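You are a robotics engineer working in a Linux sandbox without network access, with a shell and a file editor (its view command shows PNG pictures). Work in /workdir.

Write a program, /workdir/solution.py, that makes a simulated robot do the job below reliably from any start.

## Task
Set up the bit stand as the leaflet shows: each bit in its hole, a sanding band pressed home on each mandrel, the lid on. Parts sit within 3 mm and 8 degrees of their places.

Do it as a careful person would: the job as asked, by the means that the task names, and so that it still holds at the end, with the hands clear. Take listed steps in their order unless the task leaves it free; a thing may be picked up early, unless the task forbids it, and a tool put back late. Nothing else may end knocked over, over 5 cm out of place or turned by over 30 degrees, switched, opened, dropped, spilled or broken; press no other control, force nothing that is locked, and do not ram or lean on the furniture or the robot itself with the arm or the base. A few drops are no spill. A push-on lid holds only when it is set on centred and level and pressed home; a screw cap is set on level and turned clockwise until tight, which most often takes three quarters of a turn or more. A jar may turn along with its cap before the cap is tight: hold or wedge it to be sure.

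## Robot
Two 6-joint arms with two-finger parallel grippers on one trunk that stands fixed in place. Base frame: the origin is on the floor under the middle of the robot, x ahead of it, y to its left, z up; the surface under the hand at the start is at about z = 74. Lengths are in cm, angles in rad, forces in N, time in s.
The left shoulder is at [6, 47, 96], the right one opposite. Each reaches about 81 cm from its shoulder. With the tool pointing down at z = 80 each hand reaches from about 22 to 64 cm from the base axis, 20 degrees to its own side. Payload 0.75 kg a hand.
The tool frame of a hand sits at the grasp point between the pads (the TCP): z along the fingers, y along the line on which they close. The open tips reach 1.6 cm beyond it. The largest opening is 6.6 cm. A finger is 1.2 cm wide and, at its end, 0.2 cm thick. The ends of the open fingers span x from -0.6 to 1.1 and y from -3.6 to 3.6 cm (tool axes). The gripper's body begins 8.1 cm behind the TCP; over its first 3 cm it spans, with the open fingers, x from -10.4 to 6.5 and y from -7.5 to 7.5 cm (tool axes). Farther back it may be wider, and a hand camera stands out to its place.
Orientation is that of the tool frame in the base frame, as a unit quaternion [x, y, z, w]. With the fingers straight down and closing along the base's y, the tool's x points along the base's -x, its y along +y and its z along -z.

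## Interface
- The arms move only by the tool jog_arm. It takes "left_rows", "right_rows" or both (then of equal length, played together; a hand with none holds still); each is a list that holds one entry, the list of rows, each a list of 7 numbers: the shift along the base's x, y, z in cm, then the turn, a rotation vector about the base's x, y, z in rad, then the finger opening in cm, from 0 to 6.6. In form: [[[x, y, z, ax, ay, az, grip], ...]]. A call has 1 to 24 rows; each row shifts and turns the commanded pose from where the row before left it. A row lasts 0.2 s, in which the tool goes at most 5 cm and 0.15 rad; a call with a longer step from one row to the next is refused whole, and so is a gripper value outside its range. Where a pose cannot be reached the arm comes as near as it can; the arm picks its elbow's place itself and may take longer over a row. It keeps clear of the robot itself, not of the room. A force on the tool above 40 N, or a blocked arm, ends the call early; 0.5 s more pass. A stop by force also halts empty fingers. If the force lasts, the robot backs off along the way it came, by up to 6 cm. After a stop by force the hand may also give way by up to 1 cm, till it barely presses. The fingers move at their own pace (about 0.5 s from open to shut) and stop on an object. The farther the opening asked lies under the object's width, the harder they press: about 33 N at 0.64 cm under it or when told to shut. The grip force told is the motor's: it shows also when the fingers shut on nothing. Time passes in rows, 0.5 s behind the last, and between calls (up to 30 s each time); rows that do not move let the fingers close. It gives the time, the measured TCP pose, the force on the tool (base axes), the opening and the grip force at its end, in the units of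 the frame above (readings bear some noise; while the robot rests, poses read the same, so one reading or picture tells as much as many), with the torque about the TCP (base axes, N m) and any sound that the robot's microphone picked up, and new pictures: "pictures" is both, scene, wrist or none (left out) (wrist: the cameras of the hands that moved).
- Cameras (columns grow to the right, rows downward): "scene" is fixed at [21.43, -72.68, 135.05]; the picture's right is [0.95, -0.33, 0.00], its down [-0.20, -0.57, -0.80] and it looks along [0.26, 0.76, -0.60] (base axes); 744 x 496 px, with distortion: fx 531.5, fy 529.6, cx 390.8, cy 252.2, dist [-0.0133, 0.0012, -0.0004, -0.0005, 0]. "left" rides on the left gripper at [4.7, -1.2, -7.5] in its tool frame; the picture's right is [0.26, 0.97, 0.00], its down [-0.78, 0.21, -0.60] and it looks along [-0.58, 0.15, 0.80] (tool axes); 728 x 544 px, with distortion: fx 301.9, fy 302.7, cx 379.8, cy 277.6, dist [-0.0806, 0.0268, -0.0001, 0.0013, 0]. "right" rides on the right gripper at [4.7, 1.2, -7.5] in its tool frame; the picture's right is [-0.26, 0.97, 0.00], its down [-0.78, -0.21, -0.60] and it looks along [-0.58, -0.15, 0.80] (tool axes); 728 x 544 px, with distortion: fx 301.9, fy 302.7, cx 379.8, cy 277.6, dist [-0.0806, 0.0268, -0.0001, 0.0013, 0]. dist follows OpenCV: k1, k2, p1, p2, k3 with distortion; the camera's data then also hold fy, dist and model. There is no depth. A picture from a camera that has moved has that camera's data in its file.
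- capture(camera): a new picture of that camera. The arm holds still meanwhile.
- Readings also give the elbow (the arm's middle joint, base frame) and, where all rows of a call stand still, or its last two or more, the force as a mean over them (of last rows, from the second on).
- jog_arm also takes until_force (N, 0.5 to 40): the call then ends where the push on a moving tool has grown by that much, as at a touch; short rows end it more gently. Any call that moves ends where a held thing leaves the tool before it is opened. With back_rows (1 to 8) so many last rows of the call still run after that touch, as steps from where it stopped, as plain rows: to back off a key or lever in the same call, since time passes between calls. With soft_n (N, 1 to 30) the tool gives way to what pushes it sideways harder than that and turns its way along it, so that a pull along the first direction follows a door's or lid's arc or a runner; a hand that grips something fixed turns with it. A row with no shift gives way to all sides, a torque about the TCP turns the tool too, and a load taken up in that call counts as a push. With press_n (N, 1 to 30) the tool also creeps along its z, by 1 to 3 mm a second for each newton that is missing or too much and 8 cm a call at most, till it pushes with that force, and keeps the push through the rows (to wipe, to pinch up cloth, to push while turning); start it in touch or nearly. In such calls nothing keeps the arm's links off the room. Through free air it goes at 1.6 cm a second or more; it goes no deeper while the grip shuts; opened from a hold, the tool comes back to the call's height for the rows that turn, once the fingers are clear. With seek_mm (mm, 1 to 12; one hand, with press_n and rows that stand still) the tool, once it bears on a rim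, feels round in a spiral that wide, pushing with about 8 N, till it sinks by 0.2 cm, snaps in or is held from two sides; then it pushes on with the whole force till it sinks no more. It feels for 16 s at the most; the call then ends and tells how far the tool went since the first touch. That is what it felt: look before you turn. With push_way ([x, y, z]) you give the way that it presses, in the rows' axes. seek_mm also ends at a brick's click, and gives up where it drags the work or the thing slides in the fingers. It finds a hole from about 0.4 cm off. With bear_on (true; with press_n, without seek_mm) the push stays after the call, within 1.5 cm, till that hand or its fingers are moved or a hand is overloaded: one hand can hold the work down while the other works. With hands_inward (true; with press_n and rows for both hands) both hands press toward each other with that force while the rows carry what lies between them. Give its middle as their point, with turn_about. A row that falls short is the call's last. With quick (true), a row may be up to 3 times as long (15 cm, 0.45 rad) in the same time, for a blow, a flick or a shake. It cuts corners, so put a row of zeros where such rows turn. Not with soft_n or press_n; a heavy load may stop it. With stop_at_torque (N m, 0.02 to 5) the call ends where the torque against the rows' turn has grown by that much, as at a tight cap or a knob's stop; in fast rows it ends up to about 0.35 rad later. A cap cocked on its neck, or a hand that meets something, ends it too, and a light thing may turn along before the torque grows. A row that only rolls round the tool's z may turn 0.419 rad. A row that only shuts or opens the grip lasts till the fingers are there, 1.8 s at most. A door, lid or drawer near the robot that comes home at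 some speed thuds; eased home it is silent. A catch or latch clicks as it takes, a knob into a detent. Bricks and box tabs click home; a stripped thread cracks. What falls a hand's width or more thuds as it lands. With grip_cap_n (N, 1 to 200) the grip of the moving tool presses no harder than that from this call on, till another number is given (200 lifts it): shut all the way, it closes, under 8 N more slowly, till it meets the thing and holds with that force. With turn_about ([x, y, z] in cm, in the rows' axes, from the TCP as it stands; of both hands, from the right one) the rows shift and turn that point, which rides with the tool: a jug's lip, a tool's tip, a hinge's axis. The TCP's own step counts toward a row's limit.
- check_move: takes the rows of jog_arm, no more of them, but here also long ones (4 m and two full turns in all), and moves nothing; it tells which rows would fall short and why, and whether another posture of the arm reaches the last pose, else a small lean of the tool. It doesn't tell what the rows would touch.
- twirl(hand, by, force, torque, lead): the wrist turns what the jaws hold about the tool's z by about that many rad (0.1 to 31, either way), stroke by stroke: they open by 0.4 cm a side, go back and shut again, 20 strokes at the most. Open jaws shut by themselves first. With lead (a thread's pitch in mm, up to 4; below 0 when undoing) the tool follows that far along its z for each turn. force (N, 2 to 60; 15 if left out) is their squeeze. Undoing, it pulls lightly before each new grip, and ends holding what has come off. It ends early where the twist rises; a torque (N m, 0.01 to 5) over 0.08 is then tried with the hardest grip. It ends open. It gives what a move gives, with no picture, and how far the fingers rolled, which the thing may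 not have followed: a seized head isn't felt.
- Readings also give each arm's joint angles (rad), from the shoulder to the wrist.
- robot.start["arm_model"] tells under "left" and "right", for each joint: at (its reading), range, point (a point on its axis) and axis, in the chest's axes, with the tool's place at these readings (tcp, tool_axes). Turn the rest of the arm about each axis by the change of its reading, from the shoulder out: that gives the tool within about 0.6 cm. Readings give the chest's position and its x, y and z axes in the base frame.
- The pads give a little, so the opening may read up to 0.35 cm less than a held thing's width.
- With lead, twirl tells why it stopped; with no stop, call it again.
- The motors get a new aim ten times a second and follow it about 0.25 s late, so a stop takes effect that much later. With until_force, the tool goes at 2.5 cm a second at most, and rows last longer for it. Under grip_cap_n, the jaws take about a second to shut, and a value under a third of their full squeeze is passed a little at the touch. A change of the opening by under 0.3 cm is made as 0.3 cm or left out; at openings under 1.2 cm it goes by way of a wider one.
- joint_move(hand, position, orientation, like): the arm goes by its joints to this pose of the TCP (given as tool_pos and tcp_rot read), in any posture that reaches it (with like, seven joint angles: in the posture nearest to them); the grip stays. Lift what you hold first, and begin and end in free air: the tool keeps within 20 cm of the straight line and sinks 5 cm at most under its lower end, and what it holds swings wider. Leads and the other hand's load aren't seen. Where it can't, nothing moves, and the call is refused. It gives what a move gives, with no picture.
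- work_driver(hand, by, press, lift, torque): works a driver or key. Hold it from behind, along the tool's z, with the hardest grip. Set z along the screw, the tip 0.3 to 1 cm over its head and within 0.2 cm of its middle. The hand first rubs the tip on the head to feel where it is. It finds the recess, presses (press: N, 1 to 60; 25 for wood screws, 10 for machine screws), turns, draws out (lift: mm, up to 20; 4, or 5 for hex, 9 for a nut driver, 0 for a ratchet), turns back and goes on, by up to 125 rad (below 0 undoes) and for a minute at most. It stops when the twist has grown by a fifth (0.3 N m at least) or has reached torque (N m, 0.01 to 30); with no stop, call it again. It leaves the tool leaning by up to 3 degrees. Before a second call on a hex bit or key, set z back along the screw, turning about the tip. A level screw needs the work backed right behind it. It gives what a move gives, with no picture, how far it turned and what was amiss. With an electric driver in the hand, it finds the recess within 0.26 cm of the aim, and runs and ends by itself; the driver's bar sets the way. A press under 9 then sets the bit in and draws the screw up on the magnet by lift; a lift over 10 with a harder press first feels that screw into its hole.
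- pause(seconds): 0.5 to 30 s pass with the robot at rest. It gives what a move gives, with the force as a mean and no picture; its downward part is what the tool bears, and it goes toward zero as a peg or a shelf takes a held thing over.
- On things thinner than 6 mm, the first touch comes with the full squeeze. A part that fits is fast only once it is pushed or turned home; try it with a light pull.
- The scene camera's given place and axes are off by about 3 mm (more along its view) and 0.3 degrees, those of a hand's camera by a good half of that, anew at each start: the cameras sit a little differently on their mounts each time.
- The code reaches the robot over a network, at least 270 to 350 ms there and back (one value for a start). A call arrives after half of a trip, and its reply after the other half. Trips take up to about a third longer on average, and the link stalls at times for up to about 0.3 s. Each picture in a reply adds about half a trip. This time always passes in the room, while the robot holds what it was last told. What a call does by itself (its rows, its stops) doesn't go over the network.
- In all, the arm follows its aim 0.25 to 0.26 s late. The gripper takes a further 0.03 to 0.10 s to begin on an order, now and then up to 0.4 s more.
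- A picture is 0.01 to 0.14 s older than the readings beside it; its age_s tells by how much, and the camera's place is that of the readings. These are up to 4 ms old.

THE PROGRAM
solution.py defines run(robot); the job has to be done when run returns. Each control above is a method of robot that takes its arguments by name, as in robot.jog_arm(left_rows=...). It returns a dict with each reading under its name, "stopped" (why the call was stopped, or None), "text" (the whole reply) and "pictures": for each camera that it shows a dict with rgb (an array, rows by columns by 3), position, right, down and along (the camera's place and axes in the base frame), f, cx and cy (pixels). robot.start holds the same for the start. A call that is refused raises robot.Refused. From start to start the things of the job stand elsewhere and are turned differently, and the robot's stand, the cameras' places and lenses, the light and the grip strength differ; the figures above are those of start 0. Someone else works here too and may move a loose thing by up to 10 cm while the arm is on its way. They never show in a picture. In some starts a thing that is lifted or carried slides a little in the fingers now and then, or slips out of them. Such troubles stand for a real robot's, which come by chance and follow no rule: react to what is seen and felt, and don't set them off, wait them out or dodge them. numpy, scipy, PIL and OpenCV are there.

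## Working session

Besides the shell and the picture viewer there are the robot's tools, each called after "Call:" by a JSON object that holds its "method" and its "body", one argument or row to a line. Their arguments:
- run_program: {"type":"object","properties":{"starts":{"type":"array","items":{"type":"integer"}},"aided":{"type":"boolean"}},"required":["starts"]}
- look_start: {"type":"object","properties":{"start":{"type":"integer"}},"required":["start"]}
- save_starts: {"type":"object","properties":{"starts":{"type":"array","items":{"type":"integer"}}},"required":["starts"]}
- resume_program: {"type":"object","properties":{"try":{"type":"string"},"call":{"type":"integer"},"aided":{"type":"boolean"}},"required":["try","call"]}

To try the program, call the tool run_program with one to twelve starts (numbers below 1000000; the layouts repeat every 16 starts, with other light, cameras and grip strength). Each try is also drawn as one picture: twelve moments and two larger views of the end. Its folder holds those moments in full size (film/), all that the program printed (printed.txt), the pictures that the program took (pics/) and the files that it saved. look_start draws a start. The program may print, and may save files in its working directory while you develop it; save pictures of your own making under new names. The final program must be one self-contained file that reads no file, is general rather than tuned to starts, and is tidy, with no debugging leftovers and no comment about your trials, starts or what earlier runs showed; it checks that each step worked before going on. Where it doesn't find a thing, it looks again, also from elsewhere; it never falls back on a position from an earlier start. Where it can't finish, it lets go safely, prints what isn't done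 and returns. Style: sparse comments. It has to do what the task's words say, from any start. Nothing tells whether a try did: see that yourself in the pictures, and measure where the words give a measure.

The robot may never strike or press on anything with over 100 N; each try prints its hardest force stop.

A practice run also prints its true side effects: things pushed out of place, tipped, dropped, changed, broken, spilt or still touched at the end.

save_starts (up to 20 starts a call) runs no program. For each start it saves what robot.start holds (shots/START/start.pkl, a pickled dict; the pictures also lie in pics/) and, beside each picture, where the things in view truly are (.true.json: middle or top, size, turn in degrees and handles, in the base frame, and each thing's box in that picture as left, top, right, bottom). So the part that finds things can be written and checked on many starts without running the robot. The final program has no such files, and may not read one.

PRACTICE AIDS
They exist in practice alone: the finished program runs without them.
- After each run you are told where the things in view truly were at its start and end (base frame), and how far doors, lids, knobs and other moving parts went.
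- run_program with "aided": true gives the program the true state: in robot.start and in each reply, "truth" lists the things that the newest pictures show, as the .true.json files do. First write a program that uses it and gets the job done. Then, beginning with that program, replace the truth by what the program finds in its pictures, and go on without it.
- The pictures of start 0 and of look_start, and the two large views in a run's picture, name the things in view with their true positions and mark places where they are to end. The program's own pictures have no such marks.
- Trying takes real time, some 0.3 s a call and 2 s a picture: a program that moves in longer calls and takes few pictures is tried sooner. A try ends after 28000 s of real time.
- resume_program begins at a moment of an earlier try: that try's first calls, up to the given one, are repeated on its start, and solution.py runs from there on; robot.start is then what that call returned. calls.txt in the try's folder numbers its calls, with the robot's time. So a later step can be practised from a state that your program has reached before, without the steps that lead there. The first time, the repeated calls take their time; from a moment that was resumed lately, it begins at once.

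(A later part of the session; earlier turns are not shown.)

```bash
cd /workdir && cat src/c_view.py src/d_arm.py
```

```text
# ---------------------------------------------------------------- pictures

class View:
    def __init__(self, pic, R, o, gain=1.0):
        self.rgb = cv2.GaussianBlur(pic['rgb'].astype(np.float32) * np.float32(gain), (0, 0), 0.6)
        self.f = np.array([pic['f'], pic.get('fy', pic['f'])])
        self.c = np.array([pic['cx'], pic['cy']])
        self.dist = np.array(pic.get('dist', np.zeros(5)), float)
        self.R, self.o = R, o
        self.hidden, self.solids = np.zeros(self.rgb.shape[:2], np.uint8), []

    def tints(self):
        logs = np.log(self.rgb + 10)
        return logs[..., ::2] - logs[..., 1:2]

    def pix(self, X):
        C = (X - self.o) @ self.R
        n = C[..., :2] / np.maximum(C[..., 2:], 0.5)
        x, y = n[..., 0], n[..., 1]
        k1, k2, p1, p2, k3 = self.dist
        r = np.minimum(x * x + y * y, 3.0)
        return np.stack([x * k + 2 * p1 * x * y + p2 * (r + 2 * x * x), y * k + p1 * (r + 2 * y * y) + 2 * p2 * x * y], -1) * self.f + self.c

    def rays(self, uv):
        n = (np.asarray(uv, float).reshape(-1, 1, 2) - self.c) / self.f
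        n = cv2.undistortPointsIter(n, np.eye(3), self.dist, None, None, (3, 20, 1e-9)).reshape(-1, 2)
        return unit(np.c_[n, np.ones(len(n))]) @ self.R.T

    def on_plane(self, uv, z):
        d = self.rays(uv)
        return self.o + d * ((z - self.o[2]) / np.minimum(d[:, 2], -1e-3))[:, None]

    def sample(self, uv, image=None):
        image = self.rgb if image is None else image
        m = np.ascontiguousarray(uv.reshape(-1, 2).T, np.float32)
        pad = -m.shape[1] % 256
        m = np.pad(m, ((0, 0), (0, pad))).reshape(2, -1, 256)
        out = cv2.remap(image, m[0], m[1], cv2.INTER_LINEAR, borderMode=cv2.BORDER_REPLICATE)
        return out.reshape(-1, *image.shape[2:])[:uv.size // 2].reshape(*uv.shape[:-1], *image.shape[2:])

    def sees(self, uv):
        h, w = self.hidden.shape
        u, v = np.clip(np.rint(uv), -1, 9999).astype(int).T
        inside = (u > 2) & (u < w - 3) & (v > 2) & (v < h - 3)
        return inside & (self.hidden[v.clip(0, h - 1), u.clip(0, w - 1)] == 0)

    def cover(self, shape, V, grow=2, mask=None):
        mask = np.zeros_like(self.hidden) if mask is None else mask
        uv = np.clip(self.pix(V), -3000, 3000)
        for a, b in zip(shape.first, shape.first[1:]):
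            hull = cv2.convexHull(np.rint(uv[a:b]).astype(np.int32))
            cv2.fillConvexPoly(mask, hull, 1)
            if grow:
                cv2.polylines(mask, [hull], True, 1, 2 * grow)
        return mask

    def masked(self, things):
        view = copy.copy(self)
        view.hidden = self.hidden.copy()
        for thing in things:
            self.cover(*thing.model(self.o), mask=view.hidden)
        return view

    def outline(self, shape, V, step=3.0):
        """Visible outline samples: two vertex indices, the share between them, pixel, outward normal, colour weights."""
        rays = unit(V - self.o)
        axis = unit(rays.mean(0))
        for _ in range(20):
            if (rays @ axis).min() < 0.1:
                axis = unit(axis + 0.15 * rays[(rays @ axis).argmin()])
        frame = swing(UP, axis)
        flat = lambda X: (X - self.o) @ frame[:, :2] * 300 / np.maximum((X - self.o) @ frame[:, 2:], 0.01)
        uv, hulls = flat(V), []
        for (_, layer, w), a, b in zip(shape.pieces, shape.first, shape.first[1:]):
            i = a + cv2.convexHull(uv[a:b].astype(np.float32), returnPoints=False).ravel()
            j = np.roll(i, -1)
            keep = norm(uv[j] - uv[i]) > 1e-3
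            if keep.sum() > 2:
                hulls.append((i[keep], j[keep], unit(uv[j] - uv[i])[keep, ::-1] * [1, -1], layer, w))
        out = []
        for k, (i, j, outward, layer, w) in enumerate(hulls):
            ends = np.r_[0, np.cumsum(350 * norm(rays[j] - rays[i]))]
            count = max(6, int(ends[-1] / step))
            s = (np.arange(count) + 0.5) * ends[-1] / count
            e = np.searchsorted(ends, s) - 1
            t = ((s - ends[e]) / np.diff(ends)[e])[:, None]
            X = V[i[e]] * (1 - t) + V[j[e]] * t
            p = self.pix(X)
            n = unit(self.pix(X + 0.01 * unit(V[j[e]] - V[i[e]])) - p + 1e-12)[:, ::-1] * [1, -1]
            ok = self.sees(p) & (unit(X - self.o) @ self.R[:, 2] > 0.45)
            for planes in self.solids:
                ok &= ~crosses(self.o, X, planes)
            beside = flat(X) + outward[e]
            for m, (i2, _, outward2, layer2, _) in enumerate(hulls):
                if m != k and layer2 >= layer:
                    ok &= (beside @ outward2.T - (uv[i2] * outward2).sum(1)).max(1) > 0
            out.append((i[e][ok], j[e][ok], t[ok], p[ok], n[ok], np.tile(w, (ok.sum(), 1))))
        if not out:
            return [np.zeros(0, int)] * 2 + [np.zeros((0, k)) for k in (1, 2, 2, 3)]
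        return [np.concatenate(c) for c in zip(*out)]

    def contrast(self, p, n, w):
        """Step in colour across an edge, and that step as a share of the brightness there."""
        a, b = self.sample(p - 0.8 * n), self.sample(p + 0.8 * n)
        d = a - b
        g = np.where(np.abs(w).sum(-1) > 0, (d * w).sum(-1), norm(d))
        return g, g / ((a + b).mean(-1) / 2 + 40)

    def edges(self, p, n, w, reach):
        s = np.arange(-reach - 0.5, reach + 0.6, 0.5)
        g, rel = self.contrast(p[:, None] + s[:, None] * n[:, None], n[:, None], w[:, None])
        peak = (g[:, 1:-1] >= g[:, :-2]) & (g[:, 1:-1] > g[:, 2:])
        merit = peak * np.sqrt(np.clip(rel[:, 1:-1], 0, 0.5)) * np.exp(-0.5 * (s[1:-1] / reach) ** 2)
        k = merit.argmax(1) + 1
        r = np.arange(len(p))
        a, b, c = g[r, k - 1], g[r, k], g[r, k + 1]
        shift = s[k] + 0.25 * np.clip((a - c) / np.minimum(a - 2 * b + c, -1e-6), -1, 1)
        return shift, (merit.max(1) > 0) * np.clip((rel[r, k] - 0.03) / 0.1, 0, 1)

    def match(self, shape, V, reach, step=1.5):
        """Best shift of a shape's outline in the picture, with its score from 0 to 1."""
        _, _, _, p, n, w = self.outline(shape, V, 4.0)
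        if len(p) < 6:
            return np.zeros(2), 0.0
        k = slice(None, None, len(p) // 150 + 1)
        s = np.arange(-int(reach / step), int(reach / step) + 1) * step
        grid = np.stack(np.meshgrid(s, s), -1).reshape(-1, 2)
        score = np.clip(self.contrast(p[k] + grid[:, None], n[k], w[k])[1] / 0.2, 0, 1).mean(1)
        best = (score * (1 - 0.15 * (grid ** 2).sum(1) / max(reach, 1) ** 2)).argmax()
        return grid[best], score[best]


def fit(views, shape, place, sigma, x=None, reaches=(4, 3, 2, 1.5), step=3.0):
    """Fits parameters x (prior 0 +- sigma) so that the vertices place(x) lie on edges in the views."""
    sigma = np.asarray(sigma, float)
    x = np.zeros(len(sigma)) if x is None else np.array(x, float)
    for reach in reaches:
        V = place(x)
        steps = [place(x + d) for d in np.diag(sigma * 1e-3)]
        J, shift, weight, total = [], [], [], 0
        for view in views:
            i, j, t, p, n, w = view.outline(shape, V, step)
            if len(i):
                J.append(np.array([((view.pix(W[i] * (1 - t) + W[j] * t) - p) * n).sum(1) * 1e3 for W in steps]).T)
                s, c = view.edges(p, n, w, reach)
                sharp = np.minimum(shape.sharp[i], shape.sharp[j]) if reach < 6 else np.ones(len(i))
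                shift.append(s)
                weight.append(c * sharp)
                total += sharp.sum()
        if not J:
            return x, 0.0, np.diag(sigma ** 2), 0
        J, shift, weight = np.vstack(J), np.concatenate(shift), np.concatenate(weight)
        d = np.zeros(len(x))
        for scale in np.maximum(reach / np.array([1, 2, 3, 4, 4]), 1.0):
            w = weight / (1 + ((shift - J @ d) / scale) ** 2) ** 2
            H = (J.T * w) @ J + np.eye(len(x))
            d = np.linalg.solve(H, J.T @ (w * shift) - x / sigma)
        x = x + d * sigma
    hit = weight * (np.abs(shift - J @ d) < 0.8)
    return x, hit.sum() / total, np.linalg.inv(H) * np.outer(sigma, sigma), hit.sum()


# ---------------------------------------------------------------- arms

class Trouble(Exception):
    pass


class Blocked(Trouble):
    pass


UPPER_ARM, FOREARM, HAND = np.array([5.955, 0, 30.0]), 30.0, 19.972
LOW = np.array([-3.0, -1.7, 0.1, -2.9, 0.12, -2.97])
HIGH = np.array([3.0, 1.19, 2.65, 2.9, 2.12, 2.97])
PLAY = np.array([0.0024, 0.012, 0.0065, 0.003, 0.004, 0.003])
STIFFNESS = 23000.0
TIP = np.array([0.35, 0, 1.55])
WIDE = 6.6


class Arm:
    """One arm. Poses are true ones: the readings with the joints' offsets added."""

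    def __init__(self, link, side):
        self.link, self.side = link, side
        self.sign = -1 if side == 'left' else 1
        self.shoulder = np.array([6, -47 * self.sign, 0]) + np.round(link.reply['chest position'], 1)
        self.offsets = np.zeros(6)
        self.bias = np.zeros(3)
        self.aim_p, self.aim_R = self.read('tool_pos'), stance(0, 0)
        self.grip = WIDE
        self.held = None
        self.free = 0.0
        self.slack = np.zeros(6)
        picture = link.reply['pictures'][side]
        R = Rotation.from_quat(self.read('tcp_rot')).as_matrix()
        self.cam_R = Rotation.from_matrix(R.T @ np.array([picture[k] for k in ('right', 'down', 'along')]).T).as_matrix()
        self.cam_p = (picture['position'] - self.read('tool_pos')) @ R
        self.seat_camera(picture)

    def read(self, name):
        return np.array(self.link.reply[f'{self.side}_{name}'], float)

    def width(self):
        return float(self.read('grip_width'))

    def joints(self):
        return np.delete(self.read('joint angles'), 2)

    def forward(self, q):
        """Tool position and axes, and a point and an axis for each joint."""
        R1 = rz(self.sign * q[0])
        elbow = self.shoulder + R1 @ ry(q[1]) @ UPPER_ARM
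        R3 = R1 @ ry(q[1] + q[2])
        wrist = elbow + FOREARM * R3[:, 2]
        R4 = R3 @ rz(self.sign * q[3])
        R = R4 @ ry(q[4]) @ rz(self.sign * q[5])
        points = np.array([self.shoulder, self.shoulder, elbow, wrist, wrist, wrist])
        axes = np.array([self.sign * UP, R1[:, 1], R1[:, 1], self.sign * R3[:, 2], R4[:, 1], self.sign * R[:, 2]])
        return wrist + HAND * R[:, 2], R, points, axes

    def inverse(self, p, R):
        d = p - HAND * R[:, 2] - self.shoulder
        upper, crook = norm(UPPER_ARM), np.arctan2(UPPER_ARM[0], UPPER_ARM[2])
        bend = np.arccos(np.clip((d @ d - upper ** 2 - FOREARM ** 2) / (2 * upper * FOREARM), -1, 1))
        lean = np.arctan2(norm(d[:2]), d[2]) - np.arctan2(FOREARM * np.sin(bend), upper + FOREARM * np.cos(bend)) - crook
        M = (rz(bearing(d)) @ ry(lean + bend + crook)).T @ R
        return np.array([self.sign * bearing(d), lean, bend + crook, self.sign * np.arctan2(M[1, 2], M[0, 2]),
                         np.arccos(np.clip(M[2, 2], -1, 1)), self.sign * np.arctan2(M[2, 1], -M[2, 0])])

    def ease(self, p, R):
        """How comfortably a pose is reached: 1 is easy, below 0 is out of reach."""
        q = self.inverse(p, R) - self.offsets
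        return min(1.0, (q[2] - 0.55) / 0.4, (q[4] - 0.2) / 0.25, (np.minimum(q - LOW, HIGH - q) / 0.15).min())

    def heading(self, point):
        return bearing(point - self.shoulder)

    def pose(self):
        q = self.joints()
        p, R = self.forward(q + self.offsets)[:2]
        return p + self.read('tool_pos') - self.forward(q)[0] + self.bias, R

    def point(self, local):
        p, R = self.pose()
        return p + R @ local

    def command(self, p, R):
        """The joint command under which the tool comes down to rest at a true pose."""
        lever = norm((p - 10 * R[:, 2] - self.shoulder)[:2])
        return self.inverse(p, R) - self.offsets - [0, 0.00066 * lever - 0.038, -0.007, 0, 0.022, 0]

    def send(self, rows, **options):
        """Plays rows, and tells why they were stopped if they were."""
        for k in range(0, len(rows), 24):
            part = [[float(v) for v in row] for row in rows[k:k + 24]]
            lag = self.lag()
            stopped = self.link.jog(**{f'{self.side}_rows': [part]}, **options)
            if stopped:
                self.aim_p = self.read('tool_pos')
                self.aim_R = Rotation.from_quat(self.read('tcp_rot')).as_matrix()
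                self.slack = np.zeros(6)
                return stopped
            for row in part:
                self.aim_p, self.aim_R = self.aim_p + row[:3], turn(row[3:6]) @ self.aim_R
            self.slack = np.clip(self.slack + self.lag() - lag, -PLAY, PLAY)
        return None

    def lag(self):
        return self.inverse(self.aim_p, self.aim_R) - self.joints()

    def rows_through(self, poses):
        rows, p0, R0 = [], self.aim_p, self.aim_R
        for p, R in poses:
            step = np.round(np.r_[p - p0, rotvec(R @ R0.T)], 9)
            n = int(max(norm(step[:3]) / 4.5, norm(step[3:]) / 0.14)) + 1
            rows += [[*step / n, self.grip]] * n
            p0, R0 = p, R
        return rows

    def rows_along(self, *moves, step=0.5):
        rows = []
        for move in moves:
            n = int(norm(move) / step) + 1
            rows += [[*np.asarray(move) / n, 0, 0, 0, self.grip]] * n
        return rows

    def shift(self, *moves, step=0.5, **options):
        return self.send(self.rows_along(*moves, step=step), **options)

    def lift(self, height, step=0.4):
        """Rises straight after a descent, taking up the joints' play first."""
        q = self.inverse(self.aim_p, self.aim_R)
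        way = self.inverse(self.aim_p + UP, self.aim_R) - q
        slack = 1.7 * PLAY * np.clip(way / 0.004, -1, 1)
        return self.send(self.rows_through([self.forward(q + slack)[:2]]) + self.rows_along(height * UP, step=step))

    def swivel(self, S, about, shift=0.0):
        """Turns the tool by S about one of its points, and shifts it."""
        return self.send(self.rows_through([(self.aim_p + shift + (np.eye(3) - S) @ self.aim_R @ about, S @ self.aim_R)]))

    def sink(self, local, goal, force=5.0, step=0.15, patience=0, steer=None):
        """Steps a point of the tool straight down to a goal. Tells whether it got there before the push grew by force.
        With patience, it feels about for that many steps under that push. steer gives the turn that is still wanted."""
        across = self.sign * rz(self.heading(goal))[:, 1] * norm((goal - self.shoulder)[:2])
        felt = 0
        for _ in range(60 + patience):
            miss = goal + min(0.008 * felt, 0.08) * rz(0.5 * felt)[:, 0] - self.point(local)
            if miss[2] > -0.04:
                return True
            move = np.r_[np.clip(0.5 * miss[:2], -0.25, 0.25), max(-step if miss[2] > -1.6 else -0.3, miss[2] - 0.05)]
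            way = np.clip(miss @ unit(across) / 0.06, -1, 1)
            move += way * across * max(0.8 * PLAY[0] - np.sign(way) * self.slack[0], 0)
            if self.push() > force:
                felt += 1
                move[2] = 0.1 * (self.push() > force + 3)
            twist = rotvec(steer()) + min(0.001 * felt, 0.012) * np.sin(0.8 * felt) * UP if steer else np.zeros(3)
            S = turn(np.clip(0.5 * twist, -0.01, 0.01) * (norm(twist) > 0.005))
            if felt > patience or self.swivel(S, local, move):
                break
        return False

    def press(self, local, force):
        """Bears straight down with a point of the tool, up to a force. Ends early when something is heard to go home."""
        start, way = self.point(local), [(self.aim_p, self.aim_R)]
        _, _, points, axes = self.forward(self.joints())
        strain = -np.cross(axes, start - points)[:, 2] / STIFFNESS
        for _ in range(int(force)):
            miss = start - self.point(local)
            if self.link.heard or self.push() > force or miss[2] > 1:
                break
            p, R = self.forward(self.inverse(self.aim_p, self.aim_R) + 1.6 * strain)[:2]
            way.append((p + np.clip(0.6 * miss, -0.25, 0.25) * [1, 1, 0], R))
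            if self.send(self.rows_through(way[-1:] * 2)):
                return
        for pose in way[::-3] + way[:1]:
            if self.push() < 3 or self.send(self.rows_through([pose])):
                break

    def rise(self, height):
        """Lifts the tool and lets it down a little, so that it is ready to sink again."""
        self.lift(height + 1.0)
        self.shift(-1.6 * UP)
        self.tare()

    def tare(self):
        self.free = self.read('contact_force')[2]

    def push(self):
        return self.read('contact_force')[2] - self.free

    def set_grip(self, opening, **options):
        self.grip = opening
        self.send([[0, 0, 0, 0, 0, 0, opening]] * 3, **options)
        return self.width()

    def camera(self, p, R):
        return R @ self.cam_R, p + R @ self.cam_p

    def seat_camera(self, picture):
        """Finds the camera's seat on its mount from the outline of the fingers."""
        view = View(picture, self.cam_R, self.cam_p)
        height, width = view.hidden.shape
        view.hidden[int(0.8 * height):] = view.hidden[:, :width // 5] = view.hidden[:, -width // 6:] = 1
        wedges = Shape(finger_pieces(self.width())[::3])
        x, score, _, _ = fit([view], wedges, lambda x: (wedges.V - view.o - x[:3]) @ turn(x[3:]) + view.o,
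                             [0.2] * 3 + [0.003] * 3, reaches=(20, 14, 9, 5, 3, 2, 2))
        if score > 0.8:
            self.cam_p, self.cam_R = self.cam_p + x[:3], turn(x[3:]) @ self.cam_R
        self.lens = View(picture, self.cam_R, self.cam_p)
        pixels = self.lens.rgb[:height // 3:4, ::4].reshape(-1, 3)
        self.gain = 190 / np.median(pixels[pixels.sum(1) > np.percentile(pixels.sum(1), 40)], axis=0)


class Link:
    """The robot, with its newest readings."""

    def __init__(self, robot):
        self.robot, self.reply, self.heard = robot, robot.start, []

    def jog(self, **arguments):
        try:
            self.reply = self.robot.jog_arm(**arguments)
        except self.robot.Refused as reason:
            raise Trouble(f'a move was refused: {reason}')
        self.heard += [self.reply['heard']] if self.reply.get('heard') else []
        return self.reply['stopped']

    def pictures(self, arms):
        self.jog(pictures='wrist', **{f'{arm.side}_rows': [[[0, 0, 0, 0, 0, 0, arm.grip]]] for arm in arms})
        return [self.reply['pictures'][arm.side] for arm in arms]
```

```bash
cd /workdir && cat src/e_world.py src/f_find.py
```

```text
# ---------------------------------------------------------------- things and the arms' calibration

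class Thing:
    """Its frame lies at the middle of its foot, and rides on its carrier: a hand, another thing or None."""

    def __init__(self, kind, t, R=np.eye(3), carrier=None, colour=None):
        self.kind, self.colour, self.name = kind, colour, colour or kind
        self.sunk = self.score = 0.0
        self.keyed = kind != 'band'  # whether it is known which end is the foot
        self.put(np.array(t, float), R, carrier)

    def __str__(self):
        return f'{self.colour} band' if self.colour else self.kind

    def pose(self):
        if self.carrier is None:
            return self.t, self.R
        p, R = self.carrier.pose()
        return p + R @ self.t, R @ self.R

    def put(self, t, R, carrier):
        p, S = (np.zeros(3), np.eye(3)) if carrier is None else carrier.pose()
        self.t, self.R, self.carrier = (t - p) @ S, S.T @ R, carrier

    def on(self, kind):
        return isinstance(self.carrier, Thing) and self.carrier.kind == kind

    def flip(self):
        self.t, self.R = self.t + BAND_LENGTH * self.R[:, 2], self.R @ np.diag([1.0, -1, -1])

    def at(self, *local):
        t, R = self.pose()
        return t + R @ np.r_[(0, 0, *np.hstack(local))[-3:]]

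    def axis(self):
        return self.pose()[1][:, 2]

    def stands(self):
        return abs(self.axis()[2]) > 0.7

    def yaw(self):
        return bearing(self.pose()[1][:, 0 if self.stands() else 2])

    def shape(self, eye):
        if self.kind in HEADS:
            return bit_shape(self.kind, self.sunk, ANY if self.sunk else DARK)
        if self.kind in ('base', 'band'):
            return band_shape(self.colour, eye) if self.colour else base_shape(eye)
        return {'board': board_shape, 'tray': tray_shape, 'lid': lid_shape}[self.kind]()

    def model(self, eye=1e3 * UP):
        t, R = self.pose()
        shape = self.shape((eye - t) @ R)
        return shape, shape.V @ R.T + t

    def blocks(self):
        """Upright blocks round the thing: middle, x axis, half sizes and top."""
        shape, V = self.model()
        frame = rz(self.yaw())
        for a, b in list(zip(shape.first, shape.first[1:]))[:{'band': 1, 'base': 2, 'board': 2}.get(self.kind)]:
            low, high = (V[a:b] @ frame).min(0), (V[a:b] @ frame).max(0)
            yield [*(frame @ (low + high) / 2)[:2], *frame[:2, 0], *(high - low)[:2] / 2, high[2]]

    def refine(self, views, sigma, pivot, frame=np.eye(3), reaches=(4, 3, 2, 1.5)):
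        """Fits shifts along and turns about the frame's axes, and gives the share of the outline that was found."""
        (t, R), c = self.pose(), self.at(pivot)
        shape, V = self.model(views[0].o)
        x, score, _, _ = fit(views, shape, lambda x: (V - c) @ turn(frame @ x[3:]).T + c + frame @ x[:3],
                             np.maximum(sigma, 1e-5), reaches=reaches, step=1.5)
        S = turn(frame @ x[3:])
        self.put(S @ (t - c) + c + frame @ x[:3], S @ R, self.carrier)
        return score


LOOSE, ROUGH = [1, 1, 1, 0.05, 0.05, 0.05], [0.4, 0.4, 0.4, 0.02, 0.02, 0.02]
NUDGED, KNOWN = [0.4, 0.4, 0.15, 0.005, 0.005, 0.02], [0.15, 0.15, 0.15, 0.005, 0.005, 0.005]


class Sight:
    """Where a thing seems to be in one view, fitted from a guess that may be off by some pixels."""

    def __init__(self, view, thing, search, sigma):
        self.thing, self.score = thing, -1.0
        t, R = thing.pose()
        self.descend(view, t, R, search, sigma)
        for depth in (1.5, -1.5, 3, -3) if search else ():
            if self.score < 0.5:
                self.descend(view, t + depth * sigma[2] * unit(t - view.o), R, search, sigma)
        for shift in [(0.8, 0, 0), (-0.8, 0, 0), (0, 0.8, 0), (0, -0.8, 0)] if search else ():
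            if 0.15 < self.score < 0.5:
                self.descend(view, self.t + self.R @ shift, self.R, 0, sigma)

    def descend(self, view, t, R, search, sigma):
        if search:
            shape, middle = self.thing.shape((view.o - t) @ R), view.pix(t + 2 * UP)
            S = swing(*view.rays([middle, middle + view.match(shape, shape.V @ R.T + t, search, 2)[0]]))
            t, R = S @ (t - view.o) + view.o, S @ R
        for reaches in ((10, 8, 6, 4), (3, 2, 2)) if search else ((5, 3, 2, 2),):
            shape = self.thing.shape((view.o - t) @ R)
            V = shape.V @ R.T
            x, score, cover, count = fit([view], shape, lambda x: V @ turn(x[3:]).T + t + x[:3], sigma, reaches=reaches)
            t, R = t + x[:3], turn(x[3:]) @ R
        if score > self.score:
            self.t, self.R, self.score, self.cover, self.count = t, R, score, cover, count

    def good(self, least=0.42):
        return self.score > least and self.count > 60


class Calibration:
    """Finds the joints' offsets from sights of flat things, which mostly stay put between sights."""

    PRIOR = np.array([0.025, 0.02, 0.02, 0.06, 0.03, 0.04])

    def __init__(self, arms):
        self.arms, self.sights = arms, []

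    def add(self, arm, sight):
        p, R = arm.pose()
        q = arm.joints()
        sight.arm, sight.q, sight.rest = arm, q, arm.read('tool_pos') - arm.forward(q)[0]
        sight.local_t, sight.local_R = (sight.t - p) @ R, R.T @ sight.R
        sight.place = np.r_[sight.t[:2], bearing(sight.R[:, 0])]
        known = len([s for s in self.sights if s.arm is arm]) >= 8
        shift = np.r_[sight.t[:2] - sight.thing.at(0)[:2], 10 * wrap(sight.place[2] - sight.thing.yaw())]
        sight.moved = norm(shift) > (0.5 if known else 4)
        self.sights.append(sight)
        del self.sights[20:-30]
        for k in range(6):
            self.improve(k > 1)
        sight.thing.put(np.r_[sight.place[:2], TABLE], rz(sight.place[2]), None)

    def improve(self, robust):
        size = 12 + 3 * len(self.sights)
        H, g = np.zeros((size, size)), np.zeros(size)

        def term(columns, J, miss, noise, tail):
            W = np.linalg.inv(noise)
            if tail:
                W = W / (1 + miss @ W @ miss / tail)
            H[np.ix_(columns, columns)] += J.T @ W @ J
            g[columns] -= J.T @ W @ miss

        for k, arm in enumerate(self.arms):
            term(6 * k + np.arange(6), np.eye(6), arm.offsets, np.diag(self.PRIOR ** 2), 0)
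        before = {}
        for k, sight in enumerate(self.sights):
            own, loose = 12 + 3 * k + np.arange(3), sight is self.sights[-1] and not robust
            p, R, points, axes = sight.arm.forward(sight.q + sight.arm.offsets)
            t = p + sight.rest + R @ sight.local_t
            sight.miss = np.r_[t - [*sight.place[:2], TABLE], rotvec(R @ sight.local_R @ rz(-sight.place[2]))]
            J = np.vstack([np.cross(axes, t - points).T, axes.T])
            noise = 4 * sight.cover + J @ J.T * 0.001 ** 2 + np.diag([0.03] * 3 + [0.002] * 3) ** 2
            term(np.r_[6 * self.arms.index(sight.arm) + np.arange(6), own], np.c_[J, -np.eye(6)[:, [0, 1, 5]]],
                 sight.miss, noise, 0 if loose else 15)
            if sight.thing in before:
                place, columns = before[sight.thing]
                step = sight.place - place
                step[2] = wrap(step[2])
                if not sight.moved and norm(step * [1, 1, 10]) < 4:
                    term(np.r_[own, columns], np.c_[np.eye(3), -np.eye(3)], step,
                         np.diag([0.03, 0.03, 0.003]) ** 2, 0 if loose else 6)
            before[sight.thing] = sight.place, own
        change = np.linalg.solve(H, g)
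        for k, arm in enumerate(self.arms):
            arm.offsets = arm.offsets + change[6 * k:6 * k + 6]
        for sight, step in zip(self.sights, change[12:].reshape(-1, 3)):
            sight.place = sight.place + step


# ---------------------------------------------------------------- finding things

NEAR, FAR, SIDE = 27.0, 66.0, 52.0
CELL = 0.4
GRID = np.stack(np.meshgrid(np.arange(NEAR - 6, FAR + 10, CELL), np.arange(-SIDE, SIDE, CELL), indexing='ij'), -1)
FOOTPRINT = {'base': (8, 4.6), 'board': (9, 5.5), 'tray': (9.5, 8.5), 'lid': (7.55, 4.15)}


def top_view(view, z):
    """The picture laid flat at a height, and where it shows the table's working part."""
    X = np.dstack([GRID, np.full(GRID.shape[:2], z)])
    uv = view.pix(X)
    seen = view.sees(uv.reshape(-1, 2)).reshape(uv.shape[:2]) & (unit(X - view.o) @ view.R[:, 2] > 0.55)
    return view.sample(uv), seen & (GRID[..., 0] > NEAR) & (GRID[..., 0] < FAR + 2)


def find_flat(view, kind):
    """Likely places of the base, the bit board or the band tray, best first."""
    rgb, seen = top_view(view, TABLE + {'base': 1.8, 'board': 1.5, 'tray': TRAY}[kind])
    grey = rgb.mean(-1) + 1
    if kind == 'base':
        mark = np.clip(((rgb[..., 0] - rgb[..., 1:].mean(-1)) / grey - 0.04) / 0.1, 0, 1)
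    else:
        share = grey / np.percentile(grey[seen], 70) if seen.any() else grey
        dark = np.clip((0.5 - share) / 0.15, 0, 1)
        mark = dark if kind == 'board' else np.clip((0.85 - share) / 0.1, 0, 1) - dark
    a, b = (7.2, 3.4) if kind == 'board' else FOOTPRINT[kind]
    s = np.arange(-36, 37) * CELL
    found = []
    for yaw in np.arange(0, np.pi, np.pi / 36):
        x, y = np.moveaxis(np.stack(np.meshgrid(s, s, indexing='ij'), -1) @ rz(yaw)[:2, :2], -1, 0)
        out = np.maximum(np.abs(x) - a, np.abs(y) - b)
        inside = (out < 0) & (out > (-1.0 if kind == 'base' else -3.0))
        around = (out > 0.6) & (out < 2.5) | (out < -2) & (kind == 'base')
        means = []
        for zone in (inside, around):
            total, count = (cv2.filter2D(np.float32(m), -1, np.float32(zone / zone.sum()), borderType=cv2.BORDER_CONSTANT)
                            for m in (mark * seen, seen))
            means.append(total / np.maximum(count, 0.6 if zone is inside else 0.3))
        score = means[0] - means[1]
        k = np.unravel_index(score.argmax(), score.shape)
        found.append((score[k], np.r_[GRID[k], TABLE], yaw))
    score, t, yaw = max(found, key=lambda f: f[0])
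    if score < 0.15:
        return []
    ways = {'base': 2, 'board': 1, 'tray': 4}[kind]
    return [Thing(kind, t, rz(yaw + 2 * np.pi * k / ways)) for k in range(ways)]


def label_shown(view, t, R):
    """How much pinker the deck is where the label should be than across from it."""
    spots = np.c_[np.linspace(-1.2, 1.2, 7), np.full(7, -3.1), np.full(7, DECK)]
    pink = []
    for side in (1, -1):
        uv = view.pix(spots * [1, side, 1] @ R.T + t)
        rgb = view.sample(uv)[view.sees(uv)]
        pink.append(np.median((rgb[:, 0] - rgb[:, 1]) / (rgb.mean(1) + 1)) if len(rgb) > 1 else 0.12)
    return pink[0] - pink[1]


def pegs_shown(view, t, R):
    """How many of the tray's pegs show as dark spots."""
    count = 0
    for at in PEGS:
        uv = view.pix(np.vstack([[*at, 1.1], ring(0.9, TRAY, at, 8)]) @ R.T + t)
        grey = view.sample(uv).mean(1)
        count += view.sees(uv).all() and grey[0] < 0.85 * np.median(grey[1:])
    return count


def tint_gap(a, b):
    return np.hypot(wrap(bearing(a) - bearing(b)) / 0.1, np.log((norm(np.array(a)) + 0.01) / norm(np.array(b))) / 0.3)


def patches(view, name):
    """The patches of a view that have a thing's tint, as masks with their middles."""
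    tint = np.array(TINTS[name])
    along, across = view.tints @ unit(tint), view.tints @ unit(tint[::-1] * [1, -1])
    mask = (along > 0.5 * norm(tint)) & (np.abs(across) < 0.35 * along) & (view.hidden == 0)
    _, labels, stats, middles = cv2.connectedComponentsWithStats(np.uint8(mask))
    for k in np.flatnonzero(stats[1:, 4] > 15) + 1:
        own = view.tints[labels == k]
        core = np.median(own[norm(own) >= np.median(norm(own))], axis=0)
        if tint_gap(core, tint) < 0.4 + min(tint_gap(core, other) for other in TINTS.values()):
            yield labels == k, middles[k]


def overlap(view, shape, V, patch):
    """How well a patch agrees with a shape that should be in full view."""
    inside = view.cover(shape, V, 0) > 0
    return (inside & patch).sum() / (inside | patch).sum() * view.sees(view.pix(V)).mean()


def fit_knob(view, t, sigma):
    knob = Shape(lid_shape().pieces[1:])
    x, score, _, _ = fit([view], knob, lambda x: knob.V + t + x, [sigma] * 3, reaches=(8, 6, 4, 3, 2, 1.5), step=1.5)
    return t + x, score


def spot_knob(view, locate):
    """Where the lid's foot is, going by its knob. locate gives a first guess from a pixel on the knob."""
    knob = Shape(lid_shape().pieces[1:])
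    for patch, middle in patches(view, 'lid'):
        t = locate(middle)
        if NEAR < t[0] < FAR + 6 and abs(t[1]) < SIDE and overlap(view, knob, knob.V + t, patch) > 0.5:
            t, score = fit_knob(view, t, 0.6)
            if score > 0.55:
                return t
    return None


def lid_yaw(view, t):
    """The clear lid is a little greener than both table and tray. Gives its turn, and how plainly it shows."""
    green = np.clip(cv2.GaussianBlur(view.tints @ np.float32([-1, -0.6]), (0, 0), 1.5), -0.004, 0.014)
    box = Shape(lid_shape().pieces[:1])
    around = view.cover(Shape([(lathe((0, 9.5), (LID_TOP, 9.5)), 0, ANY)]), lathe((0, 9.5), (LID_TOP, 9.5)) + t, 0) > view.hidden
    around &= norm(view.tints) < 0.08
    scores = []
    for yaw in np.arange(0, np.pi, np.pi / 60):
        inside = view.cover(box, box.V @ rz(yaw).T + t, 0)[around] > 0
        if 200 < inside.sum() < len(inside) - 200:
            scores.append((green[around][inside].mean() - green[around][~inside].mean(), yaw))
    score, yaw = max(scores, default=(0, 0))
    return yaw, score


def name_bits(views, board):
    """The kind of bit in each of the board's slots, from the tint of its head. None if a slot was not seen."""
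    head = np.vstack([ring(0.13, z, n=6) for z in (4.2, 4.5, 4.8)])
    kinds = ['mandrel'] * 4 + BIT_ORDER
    gaps = []
    for slot in SLOTS:
        seen = [view.sample(uv, view.tints) for view in views for uv in [view.pix(head + board.at(slot, 0))] if view.sees(uv).all()]
        if not seen:
            return None
        gaps.append([((np.median(np.vstack(seen), axis=0) - TINTS[kind]) ** 2).sum() for kind in kinds])
    return [kinds[k] for k in linear_sum_assignment(gaps)[1]]
```

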